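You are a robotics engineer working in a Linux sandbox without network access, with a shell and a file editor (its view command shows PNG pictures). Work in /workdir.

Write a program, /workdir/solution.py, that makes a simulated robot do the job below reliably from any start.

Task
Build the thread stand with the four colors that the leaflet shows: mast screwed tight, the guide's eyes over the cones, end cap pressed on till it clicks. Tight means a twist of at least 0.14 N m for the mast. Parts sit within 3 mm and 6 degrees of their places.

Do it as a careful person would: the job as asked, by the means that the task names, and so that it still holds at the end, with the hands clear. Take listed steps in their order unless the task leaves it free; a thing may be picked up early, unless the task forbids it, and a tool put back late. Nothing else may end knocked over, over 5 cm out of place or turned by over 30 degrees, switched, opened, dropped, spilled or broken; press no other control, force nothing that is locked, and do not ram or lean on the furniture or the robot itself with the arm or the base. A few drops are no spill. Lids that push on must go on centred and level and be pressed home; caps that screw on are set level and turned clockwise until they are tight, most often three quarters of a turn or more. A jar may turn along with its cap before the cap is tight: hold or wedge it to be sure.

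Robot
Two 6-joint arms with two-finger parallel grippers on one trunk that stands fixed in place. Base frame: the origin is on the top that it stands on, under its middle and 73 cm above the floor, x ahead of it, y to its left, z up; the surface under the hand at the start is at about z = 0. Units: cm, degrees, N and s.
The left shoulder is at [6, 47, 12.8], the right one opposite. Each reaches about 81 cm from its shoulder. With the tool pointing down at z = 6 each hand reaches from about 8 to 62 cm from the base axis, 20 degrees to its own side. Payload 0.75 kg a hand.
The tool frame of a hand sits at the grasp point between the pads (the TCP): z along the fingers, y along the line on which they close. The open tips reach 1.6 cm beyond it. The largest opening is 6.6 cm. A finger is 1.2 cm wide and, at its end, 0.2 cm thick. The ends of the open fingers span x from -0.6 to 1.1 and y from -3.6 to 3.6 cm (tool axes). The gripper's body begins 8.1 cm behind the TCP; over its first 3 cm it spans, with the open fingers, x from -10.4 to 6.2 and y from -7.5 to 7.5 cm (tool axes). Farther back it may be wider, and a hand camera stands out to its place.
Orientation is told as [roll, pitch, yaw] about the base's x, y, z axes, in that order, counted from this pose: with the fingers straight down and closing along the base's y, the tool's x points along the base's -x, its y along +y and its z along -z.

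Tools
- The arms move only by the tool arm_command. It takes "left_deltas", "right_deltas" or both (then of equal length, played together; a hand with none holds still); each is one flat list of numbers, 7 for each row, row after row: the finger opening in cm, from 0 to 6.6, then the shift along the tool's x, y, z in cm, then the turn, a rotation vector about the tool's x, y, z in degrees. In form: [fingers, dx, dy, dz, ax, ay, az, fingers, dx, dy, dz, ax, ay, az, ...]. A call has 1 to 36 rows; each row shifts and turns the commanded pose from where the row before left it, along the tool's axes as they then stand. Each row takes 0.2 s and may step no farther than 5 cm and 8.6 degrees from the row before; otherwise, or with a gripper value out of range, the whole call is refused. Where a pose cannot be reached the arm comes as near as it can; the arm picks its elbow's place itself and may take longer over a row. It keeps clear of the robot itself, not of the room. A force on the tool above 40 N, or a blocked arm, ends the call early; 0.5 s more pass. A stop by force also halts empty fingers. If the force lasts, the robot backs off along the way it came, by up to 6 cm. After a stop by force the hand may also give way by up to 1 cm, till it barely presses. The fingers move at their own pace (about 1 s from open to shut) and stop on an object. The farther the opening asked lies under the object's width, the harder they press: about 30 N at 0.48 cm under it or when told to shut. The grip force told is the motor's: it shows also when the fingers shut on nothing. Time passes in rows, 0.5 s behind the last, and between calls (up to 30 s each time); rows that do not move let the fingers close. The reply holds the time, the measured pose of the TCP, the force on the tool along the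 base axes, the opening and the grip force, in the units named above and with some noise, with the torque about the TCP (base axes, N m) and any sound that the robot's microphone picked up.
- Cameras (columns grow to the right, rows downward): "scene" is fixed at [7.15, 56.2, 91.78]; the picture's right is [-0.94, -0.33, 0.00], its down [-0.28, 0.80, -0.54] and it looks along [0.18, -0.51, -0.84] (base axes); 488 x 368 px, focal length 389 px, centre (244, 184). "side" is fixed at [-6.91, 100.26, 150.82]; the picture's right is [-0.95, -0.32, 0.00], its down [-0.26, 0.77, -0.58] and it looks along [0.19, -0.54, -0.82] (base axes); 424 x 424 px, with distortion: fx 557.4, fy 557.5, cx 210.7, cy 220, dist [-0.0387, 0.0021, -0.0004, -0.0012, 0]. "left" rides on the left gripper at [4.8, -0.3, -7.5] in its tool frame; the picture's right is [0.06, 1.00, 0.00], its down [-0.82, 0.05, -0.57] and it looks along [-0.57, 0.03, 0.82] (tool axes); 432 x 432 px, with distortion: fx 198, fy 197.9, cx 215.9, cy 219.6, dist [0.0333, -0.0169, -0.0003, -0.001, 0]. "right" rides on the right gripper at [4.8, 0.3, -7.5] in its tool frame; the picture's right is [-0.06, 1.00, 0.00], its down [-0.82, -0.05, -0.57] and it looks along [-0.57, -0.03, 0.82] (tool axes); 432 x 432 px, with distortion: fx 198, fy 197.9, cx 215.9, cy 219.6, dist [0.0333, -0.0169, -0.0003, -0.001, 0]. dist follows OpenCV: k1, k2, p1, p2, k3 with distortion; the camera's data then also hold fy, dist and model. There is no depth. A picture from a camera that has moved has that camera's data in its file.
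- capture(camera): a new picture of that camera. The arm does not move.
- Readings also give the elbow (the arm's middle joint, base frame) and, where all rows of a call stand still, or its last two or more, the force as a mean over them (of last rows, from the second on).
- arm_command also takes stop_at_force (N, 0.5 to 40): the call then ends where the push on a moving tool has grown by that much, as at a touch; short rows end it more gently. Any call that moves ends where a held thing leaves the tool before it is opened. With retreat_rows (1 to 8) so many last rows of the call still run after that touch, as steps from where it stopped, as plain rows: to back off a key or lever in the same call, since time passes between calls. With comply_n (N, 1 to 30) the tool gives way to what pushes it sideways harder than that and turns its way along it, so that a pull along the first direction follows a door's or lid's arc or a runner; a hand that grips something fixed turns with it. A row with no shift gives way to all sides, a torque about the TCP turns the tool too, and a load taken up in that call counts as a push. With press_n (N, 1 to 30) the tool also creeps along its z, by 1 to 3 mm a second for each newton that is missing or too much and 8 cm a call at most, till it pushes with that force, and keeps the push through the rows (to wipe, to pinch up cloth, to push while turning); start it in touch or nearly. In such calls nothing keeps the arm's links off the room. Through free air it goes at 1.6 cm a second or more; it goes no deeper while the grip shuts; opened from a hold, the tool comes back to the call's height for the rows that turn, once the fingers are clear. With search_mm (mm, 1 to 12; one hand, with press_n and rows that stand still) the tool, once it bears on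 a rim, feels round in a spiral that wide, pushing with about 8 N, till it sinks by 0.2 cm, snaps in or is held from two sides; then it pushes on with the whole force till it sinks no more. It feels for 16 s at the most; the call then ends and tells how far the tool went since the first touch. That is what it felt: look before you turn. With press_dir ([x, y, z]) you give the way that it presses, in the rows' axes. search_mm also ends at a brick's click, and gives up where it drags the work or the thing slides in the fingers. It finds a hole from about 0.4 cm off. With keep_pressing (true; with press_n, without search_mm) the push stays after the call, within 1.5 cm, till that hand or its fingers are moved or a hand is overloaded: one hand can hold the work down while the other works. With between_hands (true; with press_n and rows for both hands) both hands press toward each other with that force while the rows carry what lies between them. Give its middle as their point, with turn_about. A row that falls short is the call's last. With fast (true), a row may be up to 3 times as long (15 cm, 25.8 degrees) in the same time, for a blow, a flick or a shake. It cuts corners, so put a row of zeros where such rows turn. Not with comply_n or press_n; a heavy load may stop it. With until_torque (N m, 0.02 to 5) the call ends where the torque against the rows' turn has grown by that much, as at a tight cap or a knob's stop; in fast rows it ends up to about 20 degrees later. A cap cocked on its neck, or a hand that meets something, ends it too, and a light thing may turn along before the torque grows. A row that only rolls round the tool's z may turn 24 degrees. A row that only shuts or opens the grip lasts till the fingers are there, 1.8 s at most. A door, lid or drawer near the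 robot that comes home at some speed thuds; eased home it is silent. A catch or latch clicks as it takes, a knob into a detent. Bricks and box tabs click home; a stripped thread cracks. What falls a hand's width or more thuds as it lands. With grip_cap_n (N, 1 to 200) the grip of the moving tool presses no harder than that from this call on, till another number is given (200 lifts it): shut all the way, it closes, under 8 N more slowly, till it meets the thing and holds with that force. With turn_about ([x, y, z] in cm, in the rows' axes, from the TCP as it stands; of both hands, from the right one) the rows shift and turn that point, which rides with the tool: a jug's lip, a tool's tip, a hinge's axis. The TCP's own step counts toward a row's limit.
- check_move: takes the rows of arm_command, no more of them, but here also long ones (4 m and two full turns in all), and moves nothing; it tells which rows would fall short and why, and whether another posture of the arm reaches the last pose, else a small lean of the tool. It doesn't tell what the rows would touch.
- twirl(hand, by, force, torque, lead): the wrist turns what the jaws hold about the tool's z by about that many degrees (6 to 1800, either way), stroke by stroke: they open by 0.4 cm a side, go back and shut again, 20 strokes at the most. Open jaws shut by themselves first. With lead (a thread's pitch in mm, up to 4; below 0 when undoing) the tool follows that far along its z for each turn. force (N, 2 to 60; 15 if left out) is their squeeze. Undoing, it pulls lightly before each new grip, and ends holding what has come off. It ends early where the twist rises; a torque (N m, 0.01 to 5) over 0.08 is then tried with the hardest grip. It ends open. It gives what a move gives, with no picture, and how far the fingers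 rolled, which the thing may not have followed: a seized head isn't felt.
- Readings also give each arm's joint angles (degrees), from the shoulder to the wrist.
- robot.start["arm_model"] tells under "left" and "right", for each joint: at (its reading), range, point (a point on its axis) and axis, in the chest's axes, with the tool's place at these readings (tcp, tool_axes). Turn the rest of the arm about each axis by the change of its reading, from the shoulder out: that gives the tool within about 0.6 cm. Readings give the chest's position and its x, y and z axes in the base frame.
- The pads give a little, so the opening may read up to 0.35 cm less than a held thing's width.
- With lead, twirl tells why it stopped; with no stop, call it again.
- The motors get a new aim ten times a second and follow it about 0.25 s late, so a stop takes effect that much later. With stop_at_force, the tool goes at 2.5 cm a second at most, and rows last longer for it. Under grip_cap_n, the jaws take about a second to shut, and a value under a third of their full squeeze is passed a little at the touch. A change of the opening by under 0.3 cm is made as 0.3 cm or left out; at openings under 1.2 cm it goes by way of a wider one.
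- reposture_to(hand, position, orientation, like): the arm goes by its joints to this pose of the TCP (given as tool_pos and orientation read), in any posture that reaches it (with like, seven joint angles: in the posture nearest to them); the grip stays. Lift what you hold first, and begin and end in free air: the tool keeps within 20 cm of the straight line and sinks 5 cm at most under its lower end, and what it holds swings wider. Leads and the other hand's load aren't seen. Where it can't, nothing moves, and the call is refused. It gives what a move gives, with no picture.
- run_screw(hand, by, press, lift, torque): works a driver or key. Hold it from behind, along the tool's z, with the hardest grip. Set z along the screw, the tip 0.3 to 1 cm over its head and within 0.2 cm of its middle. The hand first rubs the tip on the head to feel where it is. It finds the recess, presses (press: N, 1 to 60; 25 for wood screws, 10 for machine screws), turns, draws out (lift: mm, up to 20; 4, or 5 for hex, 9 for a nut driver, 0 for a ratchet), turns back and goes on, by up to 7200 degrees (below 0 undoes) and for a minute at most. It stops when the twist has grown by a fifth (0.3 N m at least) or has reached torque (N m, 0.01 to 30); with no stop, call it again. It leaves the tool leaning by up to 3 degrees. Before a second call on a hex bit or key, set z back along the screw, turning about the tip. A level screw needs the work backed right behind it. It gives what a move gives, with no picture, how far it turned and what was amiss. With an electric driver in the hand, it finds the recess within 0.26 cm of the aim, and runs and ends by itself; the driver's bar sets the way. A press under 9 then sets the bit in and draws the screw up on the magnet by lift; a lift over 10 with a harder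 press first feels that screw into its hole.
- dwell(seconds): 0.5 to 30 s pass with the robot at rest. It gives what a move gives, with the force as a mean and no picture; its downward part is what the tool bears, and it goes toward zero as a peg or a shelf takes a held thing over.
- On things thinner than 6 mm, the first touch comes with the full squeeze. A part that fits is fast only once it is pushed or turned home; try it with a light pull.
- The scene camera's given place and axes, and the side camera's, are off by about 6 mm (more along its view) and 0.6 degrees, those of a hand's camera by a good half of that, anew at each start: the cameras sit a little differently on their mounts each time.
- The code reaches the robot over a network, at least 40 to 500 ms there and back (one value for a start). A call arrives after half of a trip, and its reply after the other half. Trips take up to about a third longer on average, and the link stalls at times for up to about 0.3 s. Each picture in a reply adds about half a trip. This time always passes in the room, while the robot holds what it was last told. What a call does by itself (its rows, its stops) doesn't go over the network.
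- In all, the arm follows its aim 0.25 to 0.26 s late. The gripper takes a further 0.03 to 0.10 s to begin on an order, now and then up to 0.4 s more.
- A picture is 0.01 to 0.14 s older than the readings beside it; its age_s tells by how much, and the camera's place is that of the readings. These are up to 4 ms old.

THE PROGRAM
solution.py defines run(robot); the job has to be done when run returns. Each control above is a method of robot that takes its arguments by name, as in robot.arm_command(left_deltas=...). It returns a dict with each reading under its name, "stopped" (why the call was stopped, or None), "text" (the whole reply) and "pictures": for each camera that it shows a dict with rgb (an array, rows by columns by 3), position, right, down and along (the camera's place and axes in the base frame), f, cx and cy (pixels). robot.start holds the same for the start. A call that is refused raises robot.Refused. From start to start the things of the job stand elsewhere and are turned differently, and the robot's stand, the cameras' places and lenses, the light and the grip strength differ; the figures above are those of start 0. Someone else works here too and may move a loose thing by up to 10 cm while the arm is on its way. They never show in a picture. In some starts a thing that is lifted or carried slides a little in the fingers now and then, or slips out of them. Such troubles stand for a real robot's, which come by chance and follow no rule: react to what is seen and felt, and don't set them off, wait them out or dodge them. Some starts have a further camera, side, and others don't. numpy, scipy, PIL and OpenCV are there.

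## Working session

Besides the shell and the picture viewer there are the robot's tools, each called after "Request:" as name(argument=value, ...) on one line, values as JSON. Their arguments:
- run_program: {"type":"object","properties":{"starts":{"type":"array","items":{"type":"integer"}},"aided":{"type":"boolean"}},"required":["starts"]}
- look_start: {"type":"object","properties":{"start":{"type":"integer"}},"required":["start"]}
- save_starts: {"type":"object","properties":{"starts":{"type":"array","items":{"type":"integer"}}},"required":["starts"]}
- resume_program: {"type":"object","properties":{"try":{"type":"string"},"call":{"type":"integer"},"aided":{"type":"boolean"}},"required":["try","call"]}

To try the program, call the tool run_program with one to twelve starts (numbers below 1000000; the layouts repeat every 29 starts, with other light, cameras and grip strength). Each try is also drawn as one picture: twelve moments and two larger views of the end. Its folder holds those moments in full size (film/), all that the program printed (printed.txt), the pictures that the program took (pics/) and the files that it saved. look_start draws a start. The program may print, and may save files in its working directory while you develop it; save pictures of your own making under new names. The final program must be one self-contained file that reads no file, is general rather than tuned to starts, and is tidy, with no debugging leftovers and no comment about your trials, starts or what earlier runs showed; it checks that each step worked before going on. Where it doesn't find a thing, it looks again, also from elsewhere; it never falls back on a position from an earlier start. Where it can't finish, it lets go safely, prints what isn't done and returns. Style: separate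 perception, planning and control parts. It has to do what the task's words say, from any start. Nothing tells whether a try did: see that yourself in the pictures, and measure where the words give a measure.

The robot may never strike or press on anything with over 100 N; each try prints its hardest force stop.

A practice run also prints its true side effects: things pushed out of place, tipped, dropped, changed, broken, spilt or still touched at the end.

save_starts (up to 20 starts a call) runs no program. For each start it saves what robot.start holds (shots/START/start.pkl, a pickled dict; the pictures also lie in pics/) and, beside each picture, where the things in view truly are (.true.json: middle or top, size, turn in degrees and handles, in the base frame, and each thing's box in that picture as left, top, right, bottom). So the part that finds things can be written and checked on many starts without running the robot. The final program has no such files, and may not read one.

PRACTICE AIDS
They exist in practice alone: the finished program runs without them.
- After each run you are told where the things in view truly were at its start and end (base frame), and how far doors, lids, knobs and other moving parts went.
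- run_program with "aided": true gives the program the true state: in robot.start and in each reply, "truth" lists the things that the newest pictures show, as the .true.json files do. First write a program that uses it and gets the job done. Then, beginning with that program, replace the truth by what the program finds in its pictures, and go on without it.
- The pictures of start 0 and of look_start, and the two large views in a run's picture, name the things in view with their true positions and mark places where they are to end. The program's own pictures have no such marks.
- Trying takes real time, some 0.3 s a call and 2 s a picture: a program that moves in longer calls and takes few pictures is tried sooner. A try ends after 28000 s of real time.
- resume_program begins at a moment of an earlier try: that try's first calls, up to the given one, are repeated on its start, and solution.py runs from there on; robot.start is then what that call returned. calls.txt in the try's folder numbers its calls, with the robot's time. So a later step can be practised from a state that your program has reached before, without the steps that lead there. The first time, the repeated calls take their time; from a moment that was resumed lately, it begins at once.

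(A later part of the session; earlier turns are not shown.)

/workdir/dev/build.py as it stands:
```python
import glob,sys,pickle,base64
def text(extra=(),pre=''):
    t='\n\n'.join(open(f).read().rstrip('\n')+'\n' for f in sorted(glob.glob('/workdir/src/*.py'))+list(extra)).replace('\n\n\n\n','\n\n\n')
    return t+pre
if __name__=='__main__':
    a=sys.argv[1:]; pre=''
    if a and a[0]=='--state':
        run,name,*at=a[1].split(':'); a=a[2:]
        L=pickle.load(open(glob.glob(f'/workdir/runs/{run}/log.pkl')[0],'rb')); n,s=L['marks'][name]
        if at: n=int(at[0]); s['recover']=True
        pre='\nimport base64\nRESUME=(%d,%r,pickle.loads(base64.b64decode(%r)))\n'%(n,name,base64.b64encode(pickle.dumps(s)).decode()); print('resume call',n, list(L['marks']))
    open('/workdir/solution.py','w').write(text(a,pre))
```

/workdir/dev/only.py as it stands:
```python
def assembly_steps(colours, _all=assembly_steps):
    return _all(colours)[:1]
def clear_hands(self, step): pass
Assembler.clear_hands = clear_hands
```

```bash
cd /workdir && python3 dev/build.py --state 053_start5:step4:211 dev/rec.py dev/only.py | cut -c1-20
```

```text
resume call 211 ['st
```

Request:
resume_program(try="053_start5", call=211)

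```text
start 5: the program ran to its end; ended at 433 s after 86 calls; force stops 0; side effects: none; picture: runs/055_start5/film.png
truly, at the start (base frame, cm): cone stand base middle [27.3, 2.3, 4.8], turned 92.0 degrees; cone holder middle [36.2, 44.4, 3.0], turned 6.0 degrees; cone holder middle [26.0, 32.8, 3.0], turned -90.0 degrees; cone holder middle [34.8, 24.0, 3.0], turned -90.0 degrees; cone holder middle [44.2, 26.0, 3.0], turned -127.0 degrees; blue thread cone middle [43.2, -24.9, 6.1], turned 41.0 degrees; white thread cone middle [26.0, -19.5, 6.1], turned -90.0 degrees; black thread cone middle [37.8, -38.8, 6.1], turned 123.0 degrees; beige thread cone middle [35.0, -19.5, 6.1], turned -90.0 degrees; thread guide middle [43.2, 2.0, 1.6], turned -90.0 degrees; mast middle [27.0, 41.8, 13.8], turned -90.0 degrees; end cap middle [43.9, 39.5, 1.9], turned -49.0 degrees; red thread cone middle [26.0, -28.5, 6.1], turned -90.0 degrees; green work board middle [34.5, 2.0, 0.5], turned -90.0 degrees; peg block middle [27.0, 41.8, 2.5], turned -90.0 degrees; leaflet middle [62.6, 5.2, 13.3], turned -89.0 degrees
truly, at the end (base frame, cm): cone stand base middle [27.3, 2.3, 4.8], turned 92.0 degrees; cone holder middle [29.5, 13.5, 4.6], turned 45.0 degrees; cone holder middle [29.8, 6.1, 4.6], turned 169.0 degrees; cone holder middle [30.2, -8.8, 4.6], turned -109.0 degrees; cone holder middle [30.0, -1.4, 4.6], turned -167.0 degrees; blue thread cone middle [30.2, -8.7, 8.1], turned -133.0 degrees; white thread cone middle [26.0, -19.5, 6.1], turned -90.0 degrees; black thread cone middle [37.8, -38.8, 6.1], turned 123.0 degrees; beige thread cone middle [35.2, -19.4, 6.1], turned -87.0 degrees; thread guide middle [43.2, 2.0, 1.6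], turned -90.0 degrees; mast middle [27.0, 41.8, 13.8], turned -90.0 degrees; end cap middle [43.9, 39.5, 1.9], turned -49.0 degrees; green work board middle [34.5, 2.0, 0.5], turned -90.0 degrees; red thread cone middle [26.0, -28.5, 6.1], turned -90.0 degrees; peg block middle [27.0, 41.8, 2.5], turned -90.0 degrees; leaflet middle [62.6, 5.2, 13.3], turned -89.0 degrees
The leaflet shows: blue, white, black, beige
The thread stand is built.
```

```bash
cd /workdir && python3 dev/build.py --state 053_start11:step10:563 dev/rec.py dev/only.py | cut -c1-20
```

```text
resume call 563 ['st
```

Request:
resume_program(try="053_start11", call=563)

```text
start 11: the program ran to its end; ended at 1195 s after 145 calls; force stops 0; side effects: none; picture: runs/056_start11/film.png
truly, at the start (base frame, cm): cone stand base middle [26.0, 1.6, 4.8], turned 72.0 degrees; cone holder middle [44.1, 36.6, 3.0], turned 103.0 degrees; cone holder middle [26.0, 32.8, 3.0], turned -90.0 degrees; cone holder middle [34.8, 24.0, 3.0], turned -90.0 degrees; cone holder middle [40.4, 46.6, 3.0], turned 80.0 degrees; blue thread cone middle [33.1, -32.3, 6.1], turned 99.0 degrees; white thread cone middle [43.6, -29.1, 6.1], turned -146.0 degrees; black thread cone middle [32.2, -41.6, 6.1], turned 92.0 degrees; beige thread cone middle [35.0, -19.5, 6.1], turned -90.0 degrees; thread guide middle [43.4, 4.7, 1.6], turned -93.0 degrees; mast middle [27.0, 41.8, 13.8], turned -90.0 degrees; end cap middle [41.5, 27.9, 1.9], turned 123.0 degrees; green work board middle [34.5, 2.0, 0.5], turned -90.0 degrees; red thread cone middle [26.0, -28.5, 6.1], turned -90.0 degrees; leaflet middle [62.7, 14.0, 13.3], turned -90.0 degrees; peg block middle [27.0, 41.8, 2.5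], turned -90.0 degrees
truly, at the end (base frame, cm): cone stand base middle [26.0, 1.6, 4.8], turned 72.0 degrees; cone holder middle [27.2, -2.7, 4.6], turned 33.0 degrees; cone holder middle [31.8, 11.5, 4.6], turned 170.0 degrees; cone holder middle [24.8, -9.8, 4.6], turned -43.0 degrees; cone holder middle [29.5, 4.5, 4.6], turned -50.0 degrees; blue thread cone middle [24.8, -9.6, 8.1], turned 163.0 degrees; white thread cone middle [27.3, -2.8, 8.1], turned -108.0 degrees; black thread cone middle [29.5, 4.7, 8.1], turned 126.0 degrees; beige thread cone middle [31.9, 11.4, 8.1], turned -34.0 degrees; thread guide middle [25.1, 1.9, 24.4], turned 71.0 degrees; mast middle [22.4, 2.8, 15.0], turned -144.0 degrees; end cap middle [22.4, 2.8, 26.1], turned 29.0 degrees; green work board middle [34.5, 2.0, 0.5], turned -90.0 degrees; red thread cone middle [26.0, -28.5, 6.1], turned -90.0 degrees; peg block middle [27.0, 41.8, 2.5], turned -90.0 degrees
The leaflet shows: blue, white, black, beige
The thread stand is built.
```

```bash
cd /workdir && python3 dev/build.py --state 053_start23:step9:570 dev/rec.py dev/only.py | cut -c1-20
```

```text
resume call 570 ['st
```

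Request:
resume_program(try="053_start23", call=570)

```text
start 23: the program ran to its end; ended at 1165 s after 182 calls; force stops 0; side effects: none; picture: runs/057_start23/film.png
truly, at the start (base frame, cm): cone stand base middle [23.2, 13.8, 4.8], turned 92.0 degrees; cone holder middle [46.6, 40.0, 3.0], turned -82.0 degrees; cone holder middle [26.7, 42.3, 3.0], turned -90.0 degrees; cone holder middle [34.2, 7.7, 3.0], turned 111.0 degrees; cone holder middle [43.1, 50.6, 3.0], turned 76.0 degrees; blue thread cone middle [36.4, -27.6, 6.1], turned 59.0 degrees; white thread cone middle [26.2, -10.0, 6.1], turned -90.0 degrees; black thread cone middle [42.4, -13.9, 6.1], turned -176.0 degrees; beige thread cone middle [35.2, -10.0, 6.1], turned -90.0 degrees; thread guide middle [43.6, 11.4, 1.6], turned -90.0 degrees; mast middle [27.7, 51.3, 13.8], turned -90.0 degrees; end cap middle [36.5, 56.4, 1.9], turned 156.0 degrees; red thread cone middle [26.2, -19.0, 6.1], turned -90.0 degrees; green work board middle [34.9, 11.5, 0.5], turned -90.0 degrees; leaflet middle [62.2, 15.8, 13.3], turned -93.0 degrees; peg block middle [27.7, 51.3, 2.5], turned -90.0 degrees
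truly, at the end (base frame, cm): cone stand base middle [23.2, 13.8, 4.8], turned 92.0 degrees; cone holder middle [25.9, 10.1, 4.6], turned -169.0 degrees; cone holder middle [25.7, 17.6, 4.6], turned 173.0 degrees; cone holder middle [45.3, 16.1, 2.9], turned -25.0 degrees; cone holder middle [26.2, 2.6, 4.6], turned 29.0 degrees; blue thread cone middle [26.2, 2.8, 8.1], turned 27.0 degrees; white thread cone middle [25.8, 10.0, 8.1], turned 162.0 degrees; black thread cone middle [25.6, 17.6, 8.1], turned -75.0 degrees; beige thread cone middle [25.1, 24.6, 7.7], turned -88.0 degrees; thread guide middle [34.7, 22.8, 2.4], turned 21.0 degrees; mast middle [19.5, 13.7, 15.0], turned -169.0 degrees; end cap middle [36.5, 56.4, 1.9], turned 156.0 degrees; peg block middle [27.7, 51.3, 2.5], turned -90.0 degrees; red thread cone middle [26.2, -18.9, 6.1], turned -90.0 degrees
The leaflet shows: blue, white, black, beige
thread guide: there is no thread guide that can be brought to its seat
thread guide: there is no thread guide that can be brought to its seat
thread guide: there is no thread guide that can be brought to its seat
thread guide: the fingers did not close on the thread guide as they should
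thread guide: there is no thread guide that can be brought to its seat
thread guide: there is no thread guide that can be brought to its seat
Stopped: gave up on the thread guide. Not done: thread guide.
```

```bash
cd /workdir && grep -v -E "^  #|travelled" runs/057_start23/note.txt | grep -v -E "^   (cone|blue|white|black|red|leaflet|peg|base|mast|end)" | grep -v -E "refit (base|peg|red|end)" | cut -c1-170 | head -60; grep -B8 "did not close" runs/057_start23/note.txt | cut -c1-170; ls runs/057_start23/film
```

```text
SURVEY 0
 refit thread guide v2 4 p[45.86 11.55  0.96] t0.0/-88 y-90.0 moved [0. 0. 0.] 0.00/0 0.00/0 FAILED
 refit cone holder v4 6 p[36.35 19.9   3.51] t107.9/-43 y136.8 moved [0. 0. 0.] 0.00/0 0.00/0 FAILED
STOCK 15 board [34.38 11.55 -0.02] 
   beige cone p[24.63 25.07  2.5 ] t0.4/162 y4.7 
   thread guide p[27.51 27.85  2.75] t6.8/-24 y20.8
STEP 9 thread guide MB 239
TROUBLE there is no thread guide that can be brought to its seat ['persist', 'do', 'fit', 'fetch', 'grasp']
SURVEY 0
 refit cone holder v20 5 p[45.88 17.79  3.55] t107.9/-126 y53.8 moved [-0.01  0.01  0.  ] 0.85/170 
 refit thread guide v22 6 p[27.58 27.88  2.82] t7.4/-27 y20.7 moved [0.07 0.04 0.07] 0.67/465 0.74/454 
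STOCK 15 board [34.38 11.55 -0.02] 
   beige cone p[24.63 25.08  2.49] t0.4/162 y4.7 
   thread guide p[27.58 27.88  2.82] t7.4/-27 y20.7
TROUBLE there is no thread guide that can be brought to its seat ['persist', 'do', 'fit', 'fetch', 'grasp']
SURVEY 1
 refit cone holder v36 5 p[45.88 17.77  3.55] t107.9/-127 y53.3 moved [ 0.   -0.02  0.  ] 0.95/202 
 refit thread guide v38 5 p[27.84 27.99  2.91] t8.0/-31 y20.7 moved [0.25 0.11 0.08] 0.64/423 0.74/410 
STOCK 15 board [34.38 11.55 -0.02] 
   beige cone p[24.64 25.09  2.5 ] t0.4/161 y4.7 
   thread guide p[27.84 27.99  2.91] t8.0/-31 y20.7
TROUBLE there is no thread guide that can be brought to its seat ['persist', 'do', 'fit', 'fetch', 'grasp']
SURVEY 2
 refit cone holder v52 4 p[45.86 17.7   3.55] t107.9/-127 y53.3 moved [-0.02 -0.07 -0.  ] 0.88/120 
 refit thread guide v54 6 p[28.22 28.13  2.73] t7.0/-25 y20.7 moved [ 0.39  0.13 -0.17] 0.71/466 0.76/422 
STOCK 15 board [34.38 11.56 -0.02] 
   beige cone p[24.64 25.09  2.49] t0.4/162 y4.7 
   thread guide p[28.22 28.13  2.73] t7.0/-25 y20.7
PICK thread guide left lean 30 p[28.22 28.13  2.73] t7.0/-25 y20.7 q [ 26.  -9. 142.  36.  36. -69.]
 refit thread guide v64 1 p[28.23 28.04  2.63] t6.9/-14 y19.9 moved [ 0.01 -0.08 -0.11] 0.57/86 0.56/86 
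 settled 1 [-0.12  0.02 -0.08]
TROUBLE the fingers did not close on the thread guide as they should ['do', 'fit', 'fetch', 'outer', 'pick']
SURVEY 3
 refit cone holder v69 5 p[45.88 17.8   3.56] t107.9/-126 y53.8 moved [0.02 0.1  0.  ] 0.83/158 
 refit thread guide v71 6 p[28.07 27.91  2.72] t7.0/-24 y21.8 moved [-0.17 -0.13  0.09] 0.67/480 0.75/457 
STOCK 15 board [34.38 11.56 -0.02] 
   beige cone p[24.63 25.08  2.47] t0.4/162 y4.8 
   thread guide p[28.07 27.91  2.72] t7.0/-24 y21.8
TROUBLE there is no thread guide that can be brought to its seat ['persist', 'do', 'fit', 'fetch', 'grasp']
SURVEY 4
 refit cone holder v85 5 p[45.87 17.77  3.56] t107.9/-127 y53.3 moved [-0.01 -0.02  0.  ] 0.92/195 
 refit thread guide v87 5 p[28.09 27.93  2.83] t7.8/-29 y21.8 moved [0.03 0.02 0.12] 0.66/444 0.77/431 
STOCK 15 board [34.38 11.56 -0.02] 
   beige cone p[24.64 25.09  2.49] t0.4/161 y4.7 
   thread guide p[28.09 27.93  2.83] t7.8/-29 y21.8
TROUBLE there is no thread guide that can be brought to its seat ['persist', 'do', 'fit', 'fetch', 'grasp']
TROUBLE gave up on the thread guide ['<module>', 'run', 'run', 'outer', 'persist']
CALLS 752 MB 239 cpu 20.37
 travelled right [-0.19 -0.15  0.27]
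  #688 1078.4s  l n14 [28.51, 30.76, 10.65] [-1.1, -25.6, -70.2] F[4.5, -1.5, 0.7] T[0.11, 0.12, -0.13] g3.69/0 
 travelled left [-0.04 -0.03  0.49]
 refit thread guide v64 1 p[28.23 28.04  2.63] t6.9/-14 y19.9 moved [ 0.01 -0.08 -0.11] 0.57/86 0.56/86 
  #690 1080.4s  l n5 [28.9, 28.5, 4.63] [-3.3, -25.8, -70.1] F[1.0, 0.8, 4.2] T[0.05, 0.16, -0.09] g3.69/0 
  #691 1081.3s  l n1 [28.86, 28.27, 4.48] [-4.3, -26.2, -68.6] F[0.4, 0.3, 1.7] T[-0.05, 0.12, -0.06] g3.69/0 
 settled 1 [-0.12  0.02 -0.08]
  #692 1082.7s  l n2 [28.87, 28.26, 4.43] [-4.2, -26.4, -68.6] F[1.5, -1.0, 3.7] T[0.06, 0.12, -0.13] g0.00/24 
TROUBLE the fingers did not close on the thread guide as they should ['do', 'fit', 'fetch', 'outer', 'pick']
00_0s.png
01_63s.png
02_106s.png
03_133s.png
04_191s.png
05_267s.png
06_378s.png
07_523s.png
08_720s.png
09_853s.png
10_1002s.png
11_1165s.png
```

View /workdir/runs/057_start23/film.png

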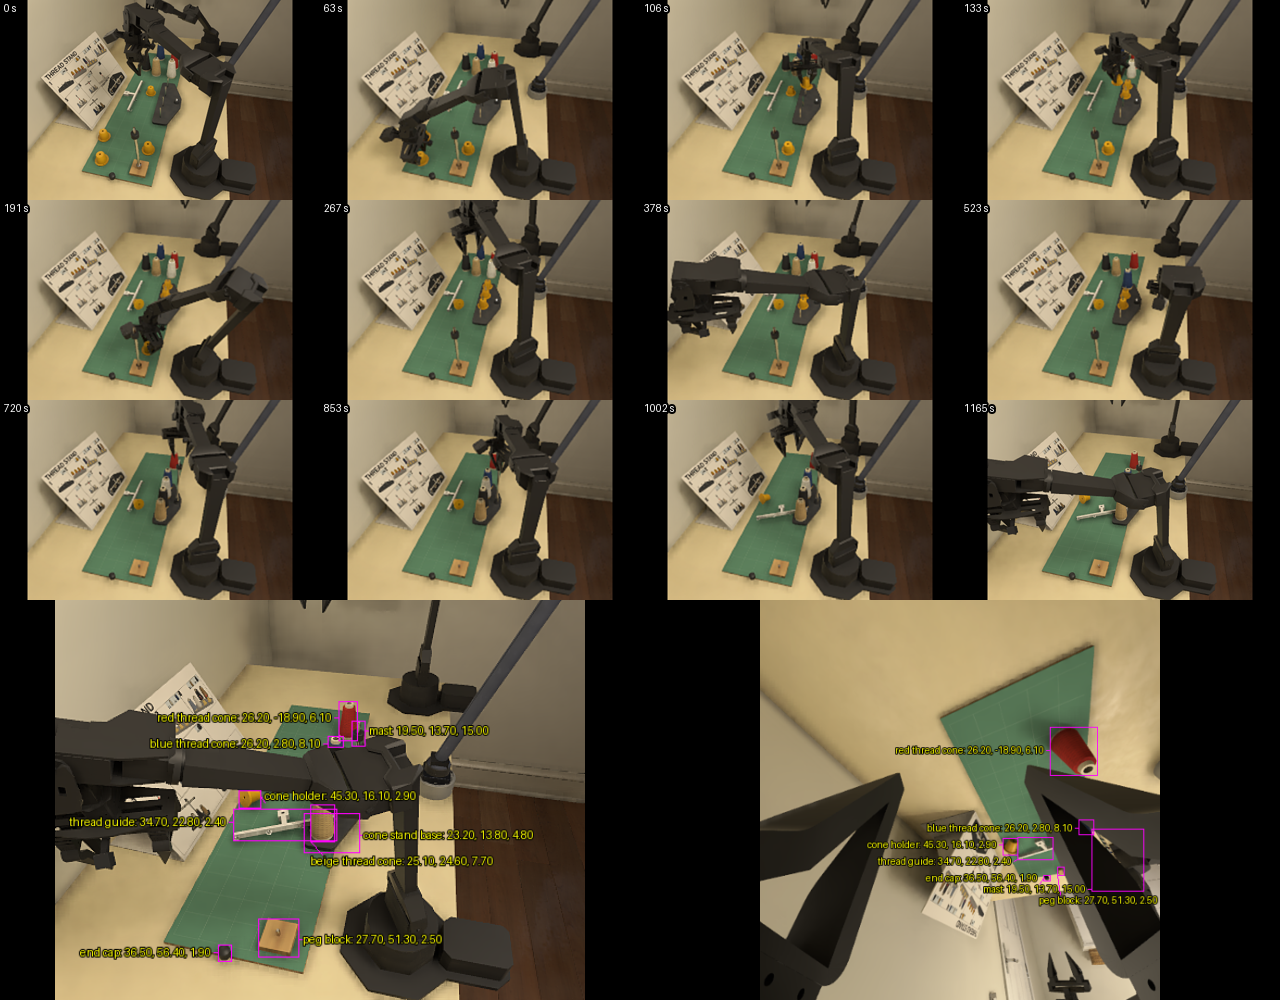

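```bash
cd /workdir && python3 dev/build.py && wc solution.py && python3 -m pyflakes solution.py 2>&1 | head; python3 - <<'EOF'
import ast,re,collections
s=open('/workdir/solution.py').read(); t=ast.parse(s)
words=collections.Counter(re.findall(r'[A-Za-z_]\w*',s))
defs=[]
for n in ast.walk(t):
    if isinstance(n,(ast.FunctionDef,ast.ClassDef)): defs.append(n.name)
    if isinstance(n,ast.Name) and isinstance(n.ctx,ast.Store): defs.append(n.id)
    if isinstance(n,ast.Attribute) and isinstance(n.ctx,ast.Store): defs.append(n.attr)
    if isinstance(n,ast.arg): defs.append(n.arg)
print('once:',sorted({d for d in defs if words[d]<2}))
# unused locals/args
for f in ast.walk(t):
    if isinstance(f,ast.FunctionDef):
        st={n.id for n in ast.walk(f) if isinstance(n,ast.Name) and isinstance(n.ctx,ast.Store)}|{a.arg for a in f.args.args}
        ld={n.id for n in ast.walk(f) if isinstance(n,ast.Name) and isinstance(n.ctx,ast.Load)}
        u=st-ld-{'_','self'}
        if u: print(f.name,u)
print('long:',[(i+1,len(l)) for i,l in enumerate(s.split('\n')) if len(l)>128])
print(max(len(l) for l in s.split('\n')), sum(len(l)>120 for l in s.split('\n')))
print(re.findall(r'(?i).*\b(?:open\(|trial|debug|todo|start \d|run \d|truth|pickle|imwrite)\b.*',s))
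EOF
sed -n 15,330p solution.py
```

```text
  2468  14758 123276 solution.py
python3.13: No module named pyflakes
once: ['__call__', '__matmul__', 'run']
long: [(822, 138), (1225, 133), (1501, 129)]
138 25
[]


class Blocked(Trouble):
    """A move for which there is no free way."""


# ======================================================================================
# Geometry
# ======================================================================================
UP = np.array([0.0, 0.0, 1.0])
TOOL_DOWN = np.diag([-1.0, 1.0, -1.0])


def unit(v):
    v = np.asarray(v, float)
    return v / np.maximum(np.linalg.norm(v, axis=-1, keepdims=True), 1e-12)


def cross(a, b):
    return a[..., [1, 2, 0]] * b[..., [2, 0, 1]] - a[..., [2, 0, 1]] * b[..., [1, 2, 0]]


def rot(vector):
    """Rotation matrix of a rotation vector in degrees."""
    return cv2.Rodrigues(np.radians(np.asarray(vector, float)))[0]


def rotvec(matrix):
    """Rotation vector, in degrees, of a rotation matrix."""
    return np.degrees(Rotation.from_matrix(matrix).as_rotvec())


def angle_between(a, b):
    return float(np.degrees(np.arctan2(np.linalg.norm(cross(a, b)), np.dot(a, b))))


def angle_about(axis, a, b):
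    """The signed angle from a to b, seen along an axis."""
    return float(np.degrees(np.arctan2(axis @ cross(a, b), a @ b - (a @ axis) * (b @ axis))))


def swing(a, b):
    """The smallest rotation that takes direction a to direction b."""
    axis = cross(unit(a), unit(b))
    if np.linalg.norm(axis) < 1e-9:
        axis = cross(unit(a), unit([0.6, 0.8, 0.1]))
    return rot(unit(axis) * angle_between(a, b))


def heading(v):
    return float(np.degrees(np.arctan2(v[1], v[0])))


def wrap(angle):
    return (angle + 180.0) % 360.0 - 180.0


def flat_distance(a, b):
    return float(np.hypot(a[0] - b[0], a[1] - b[1]))


class Pose:
    """A rigid transform: position p (cm) and axes R (columns)."""

    def __init__(self, p=(0.0, 0.0, 0.0), R=None):
        self.p = np.array(p, float)
        self.R = np.eye(3) if R is None else np.array(R, float)

    def __matmul__(self, other):
        return Pose(self.p + self.R @ other.p, self.R @ other.R)

    def __call__(self, points):
        return np.asarray(points, float) @ self.R.T + self.p

    def inverse(self):
        return Pose(-self.R.T @ self.p, self.R.T)

    def local(self, points):
        return (np.asarray(points, float) - self.p) @ self.R

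    def shifted(self, shift):
        return Pose(self.p + shift, self.R)

    def raised(self, height):
        return Pose(self.p + UP * height, self.R)

    def turned(self, vector, about=None):
        """Turned by a rotation vector (base axes) about a point, by default its own."""
        about = self.p if about is None else about
        turn = rot(vector)
        return Pose(about + turn @ (self.p - about), turn @ self.R)

    def toward(self, other, share):
        return Pose(self.p + share * (other.p - self.p), self.R @ rot(share * rotvec(self.R.T @ other.R)))

    @property
    def axis(self):
        return self.R[:, 2]

    @property
    def tilt(self):
        return angle_between(self.axis, UP)

    @property
    def yaw(self):
        return heading(self.R[:, 0])


def flat_pose(x, y, z, yaw=0.0):
    return Pose((x, y, z), rot(UP * yaw))


def tool_pose(position, yaw, lean=0.0):
    """Fingers down, leaning by `lean` degrees toward the direction `yaw`."""
    return Pose(position, rot(UP * yaw) @ rot([0.0, -lean, 0.0]) @ TOOL_DOWN)


class Chain:
    """Kinematics of one arm in the frame of its readings."""
    JOINTS = [0, 1, 3, 4, 5, 6]

    def __init__(self, start, hand):
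        model = start["arm_model"][hand]
        chest = Pose(start["chest position"], np.array(start["chest axes"]).T)
        self.home = np.array(model["at"])[self.JOINTS]
        self.limits = np.array(model["range"])[self.JOINTS]
        self.points = chest(np.array(model["point"])[self.JOINTS])
        self.axes = unit(np.array(model["axis"])[self.JOINTS] @ chest.R.T)
        u, _, vt = np.linalg.svd(np.array(model["tool_axes"]).T)
        self.tool = chest @ Pose(model["tcp"], u @ vt)
        self.shoulder = self.points[1]
        self.wrist = self.tool.local(self.points[4])

    @staticmethod
    def screws(axes, points, angles):
        """The motion made by turning about each axis in turn, and the axes as it leaves them."""
        R, p = np.eye(3), np.zeros(3)
        new_axes, new_points = np.empty((6, 3)), np.empty((6, 3))
        for j in range(6):
            new_axes[j], new_points[j] = R @ axes[j], R @ points[j] + p
            turn = rot(axes[j] * angles[j])
            p, R = p + R @ (points[j] - turn @ points[j]), R @ turn
        return Pose(p, R), new_axes, new_points

    def forward(self, q):
        motion, axes, points = self.screws(self.axes, self.points, q - self.home)
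        return motion @ self.tool, axes, points

    def inverse(self, pose):
        """Joint angles for a tool pose (elbow up, wrist not flipped), or None if it is too far."""
        waist, lift, bend, twist, pitch, roll = self.axes
        upper, fore = self.points[2] - self.shoulder, self.points[4] - self.points[2]
        goal = pose(self.wrist) - self.shoulder
        cosine = (goal @ goal - upper @ upper - fore @ fore) / (2 * np.sqrt((upper @ upper) * (fore @ fore)))
        if abs(cosine) >= 1:
            return None
        turn = np.zeros(6)
        bent, pitched = angle_about(bend, upper, fore), angle_about(pitch, twist, roll)
        turn[0] = angle_about(waist, upper + fore, goal)
        turn[2] = np.sign(bent) * np.degrees(np.arccos(cosine)) - bent
        turn[1] = angle_about(lift, upper + rot(bend * turn[2]) @ fore, rot(-waist * turn[0]) @ goal)
        rest = (rot(waist * turn[0]) @ rot(lift * turn[1]) @ rot(bend * turn[2])).T @ pose.R @ self.tool.R.T
        turn[4] = np.sign(pitched) * angle_between(twist, rest @ roll) - pitched
        turn[3] = angle_about(twist, rot(pitch * turn[4]) @ roll, rest @ roll)
        turn[5] = angle_about(roll, pitch, (rot(twist * turn[3]) @ rot(pitch * turn[4])).T @ rest @ pitch)
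        return wrap(self.home + turn)

    @staticmethod
    def jacobian(axes, points, point):
        """Turn (degrees) and shift (cm) of a point on the tool for a degree of each joint."""
        return np.vstack([axes.T, np.radians(cross(axes, point - points)).T])


# ======================================================================================
# What the parts and the hands look like (cm, each in its own frame, z up from its foot)
# ======================================================================================
def ring(radius, z, x=0.0, y=0.0, count=40):
    angles = np.arange(count) * 2 * np.pi / count
    return np.stack([x + radius * np.cos(angles), y + radius * np.sin(angles), np.full(count, z)], 1)


def lathe(*profile, x=0.0, y=0.0):
    """Points of a convex body of revolution, from (radius, z) pairs."""
    return np.vstack([ring(radius, z, x, y) for radius, z in profile])


def block(xs, ys, zs):
    return np.array(list(itertools.product(xs, ys, zs)), float)


def surface(pieces):
    """Points spread over convex pieces, under a centimetre apart."""
    points = []
    for piece in pieces:
        for triangle in piece[ConvexHull(piece).simplices]:
            n = int(np.ptp(triangle, axis=0).max() / 0.5) + 1
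            a, b = np.triu_indices(n + 1)
            points.append(np.stack([a, b - a, n - b], 1) @ triangle / n)
    points = np.vstack(points)
    return points[np.unique(np.round(points / 0.8), axis=0, return_index=True)[1]]


class Shape:
    """Convex pieces whose outline shows in some materials, and holes (rim, the way it faces).
    `plain` pieces have no colour of their own, at most telling `rims`; `shiny` ones show part of their
    outline; `bulk` only takes up room. `rests` are the tilts at which the thing can lie on level ground."""

    def __init__(self, name, pieces, materials=(), holes=(), plain=(), rims=(), shiny=(), bulk=(), rests=(0,), spins=False):
        self.name, self.pieces, self.materials, self.plain = name, list(pieces), tuple(materials), [*plain, *shiny]
        self.holes, self.rims, self.shiny, self.rests, self.spins = list(holes), list(rims), list(shiny), rests, spins
        self.solids = self.pieces + self.plain + list(bulk)
        self.corners = np.vstack(self.solids)
        self.middle = (self.corners.min(0) + self.corners.max(0)) / 2

    def faces(self):
        return [np.unique(ConvexHull(piece).equations.round(3), axis=0) for piece in self.solids]

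    def cloud(self):
        return surface(self.solids)

    def skin(self):
        """Points on the coloured surface."""
        return surface(self.pieces)

    def distances(self, points, coloured=False):
        """For each point, a lower bound of its distance; negative inside."""
        faces = self.faces[:len(self.pieces)] if coloured else self.faces
        return np.min([(face[:, :3] @ points.T + face[:, 3:]).max(0) for face in faces], axis=0)

    def distance(self, points):
        """The least of these distances, up to 6 cm."""
        near = ((points > self.corners.min(0) - 6) & (points < self.corners.max(0) + 6)).all(1)
        return self.distances(points[near]).min(initial=6.0)


FINGER_SECTIONS = [(1.6, -0.65, 0.65, 0.25), (-1.5, -0.95, 1.2, 1.3), (-4.5, -1.5, 1.9, 2.8), (-8.1, -2.0, 2.4, 4.2)]
FULL_OPENING = 6.6
PAD = block((-0.6, 0.0, 0.6), (0.0,), np.arange(-1.6, 1.7, 0.4))


@functools.lru_cache(maxsize=None)
def finger_shape(opening):
    """The two fingers and their carriages in the tool's frame."""
    blade = np.vstack([block((x0, x1), (0.0, thick), (z,)) for z, x0, x1, thick in FINGER_SECTIONS])
    carriage = block((-1.0, 2.95), (1.3, 3.1), (-8.1, -5.0))
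    return Shape("fingers", [(piece + [0, opening / 2, 0]) * [1, side, 1] for piece in (blade, carriage) for side in (-1, 1)])


HAND_BODY = Shape("hand", [block((-3.5, 3.5), (-7.5, 7.5), (-12.5, -8.1)),
                           block((-10.5, 0.0), (-2.8, 2.8), (-14.0, -8.1)),
                           block((0.0, 6.3), (-2.5, 2.5), (-11.0, -7.0)),
                           block((-3.8, 3.8), (-3.8, 3.8), (-23.0, -12.0))])
TRUNK = Shape("trunk", [lathe((6.0, 0.0), (6.0, 4.0)), lathe((4.0, 4.0), (3.0, 13.0), (1.0, 40.0))])
ARM_FOOT = lathe(*((8.3, z) for z in (-11, -8, -5, -2, 1)))  # points that a hand must keep off, from its shoulder

PLATE_TOP = 1.5
PINS = np.array([(u, -2.55, PLATE_TOP) for u in (-11.25, -3.75, 3.75, 11.25)])
PIN_LENGTH = 6.3
BOSS = np.array([0.0, 3.75, 2.5])
STUD_LENGTH = 1.7
PLAIN_PATCHES = BOSS + [(-4.0, -1.05, 0), (4.0, -1.05, 0), (0, -3.15, 0), (0, 4.55, 0)]
PLATE_CORNERS = [(13.65, -4.55), (13.65, -0.05), (2.73, 4.52)]
PLATE = np.vstack([lathe((1.35, 0.5), (1.35, PLATE_TOP), x=side * x, y=y) for x, y in PLATE_CORNERS for side in (-1, 1)])
BASE = Shape("base", [PLATE, lathe((1.3, PLATE_TOP), (1.3, BOSS[2]), y=BOSS[1])], ("slate", "black"),
             plain=[lathe((0.4, BOSS[2]), (0.4, BOSS[2] + STUD_LENGTH), y=BOSS[1])],
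             shiny=[lathe((0.29, 0.0), (0.29, PIN_LENGTH - 0.25), (0.2, PIN_LENGTH)) + pin for pin in PINS],
             bulk=[block((-12, 12), (-4, 0), (0, 0.5))])

HOLDER_FLANGE = 0.4
HOLDER = Shape("cone holder", [lathe((2.64, 0.0), (2.64, HOLDER_FLANGE)),
                               lathe((2.05, HOLDER_FLANGE), (1.63, 3.55), (1.37, 4.1))],
               ("yellow",), [(ring(0.32, 4.1), UP), (ring(0.32, 0.0), -UP)], rests=(0, 108, 180), spins=True)

THREAD_COLOURS = ("blue", "white", "black", "beige", "red")
CONES = {colour: Shape(colour + " cone", [lathe((2.8, 1.03), (1.86, 9.8))], (colour,), [(ring(0.69, 11.0), UP)],
                       plain=[lathe((2.3, 0.0), (2.2, 1.03)), lathe((1.31, 9.8), (1.19, 11.0))],
                       rests=(0, 96), spins=True) for colour in THREAD_COLOURS}

SOCKET_HEIGHT, COLLAR = 1.9, (18.25, 19.95)
MAST_LENGTH = 22.5
MAST_STARTED, MAST_SEATED = 0.84, 0.3  # its foot over the boss, at the thread's start and end
MAST = Shape("mast", [lathe((1.25, COLLAR[0]), (1.25, COLLAR[1]))], ("black", "slate"),
             plain=[lathe((0.9, 0.0), (0.9, SOCKET_HEIGHT)), lathe((0.45, SOCKET_HEIGHT), (0.45, COLLAR[0])),
                    lathe((0.4, COLLAR[1]), (0.4, MAST_LENGTH))],
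             rims=[(ring(0.9, SOCKET_HEIGHT), UP), (ring(1.27, COLLAR[1] - 0.02), UP)], spins=True)
PEG_BLOCK_TOP = 1.6
PEG_BLOCK = Shape("peg block", [block((-3.0, 3.0), (-3.0, 3.0), (PEG_BLOCK_TOP - 0.01, PEG_BLOCK_TOP))], ("beige",),
                  bulk=[block((-3.0, 3.0), (-3.0, 3.0), (0.0, PEG_BLOCK_TOP))])

HUB_HEIGHT = 1.4
GUIDE = Shape("thread guide",
              [block((-1.3, 1.3), (-1.3, 1.3), (0.0, HUB_HEIGHT)), block((-0.6, 0.6), (-4.9, 0.0), (0.1, 1.3)),
               np.vstack([block((-11.95, 11.95), (-5.4, -4.4), (0.1, 1.3)), block((-11.95, 11.95), (-5.3, -4.5), (0.0, 1.4))])],
              ("white", "slate"), [(ring(0.46, HUB_HEIGHT), UP)],
              plain=[lathe((0.7, 1.1), (0.7, 1.3), x=x, y=y - BOSS[1]) for x, y, _ in PINS])

CAP_HEIGHT = 2.0
CAP = Shape("end cap", [lathe((1.1, 0.0), (1.1, 1.65), (0.75, 1.86), (0.2, CAP_HEIGHT))], ("black", "slate"),
            rests=(0, 90, 180), spins=True)


def on_leaflet(spots, lift=0.0):
    """Points of the leaning sheet, from (right, up) places on it."""
    right, up = np.moveaxis(np.asarray(spots, float), -1, 0)
    return np.stack([0.5 * up - lift, -right, 0.866 * up], -1)


# The leaflet is known by its two dark drawings of the base. Each cone is drawn in its step and
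# in the finished stand, in the order of PINS; bare paper lies beside each drawing.
LEAFLET_PLATES = [[(1.33, 1.85), (1.33, 5.6), (8.3, 8.53), (11.78, 8.53), (18.7, 5.6), (18.7, 1.85)],
                  [(-19.63, 22.0), (-18.9, 23.1), (-13.85, 23.15), (-10.66, 21.83), (-10.66, 21.1), (-11.3, 20.46)]]
LEAFLET = Shape("leaflet", [np.vstack([on_leaflet(plate), on_leaflet(plate, 0.02)]) for plate in LEAFLET_PLATES],
                ("black", "slate"),
```

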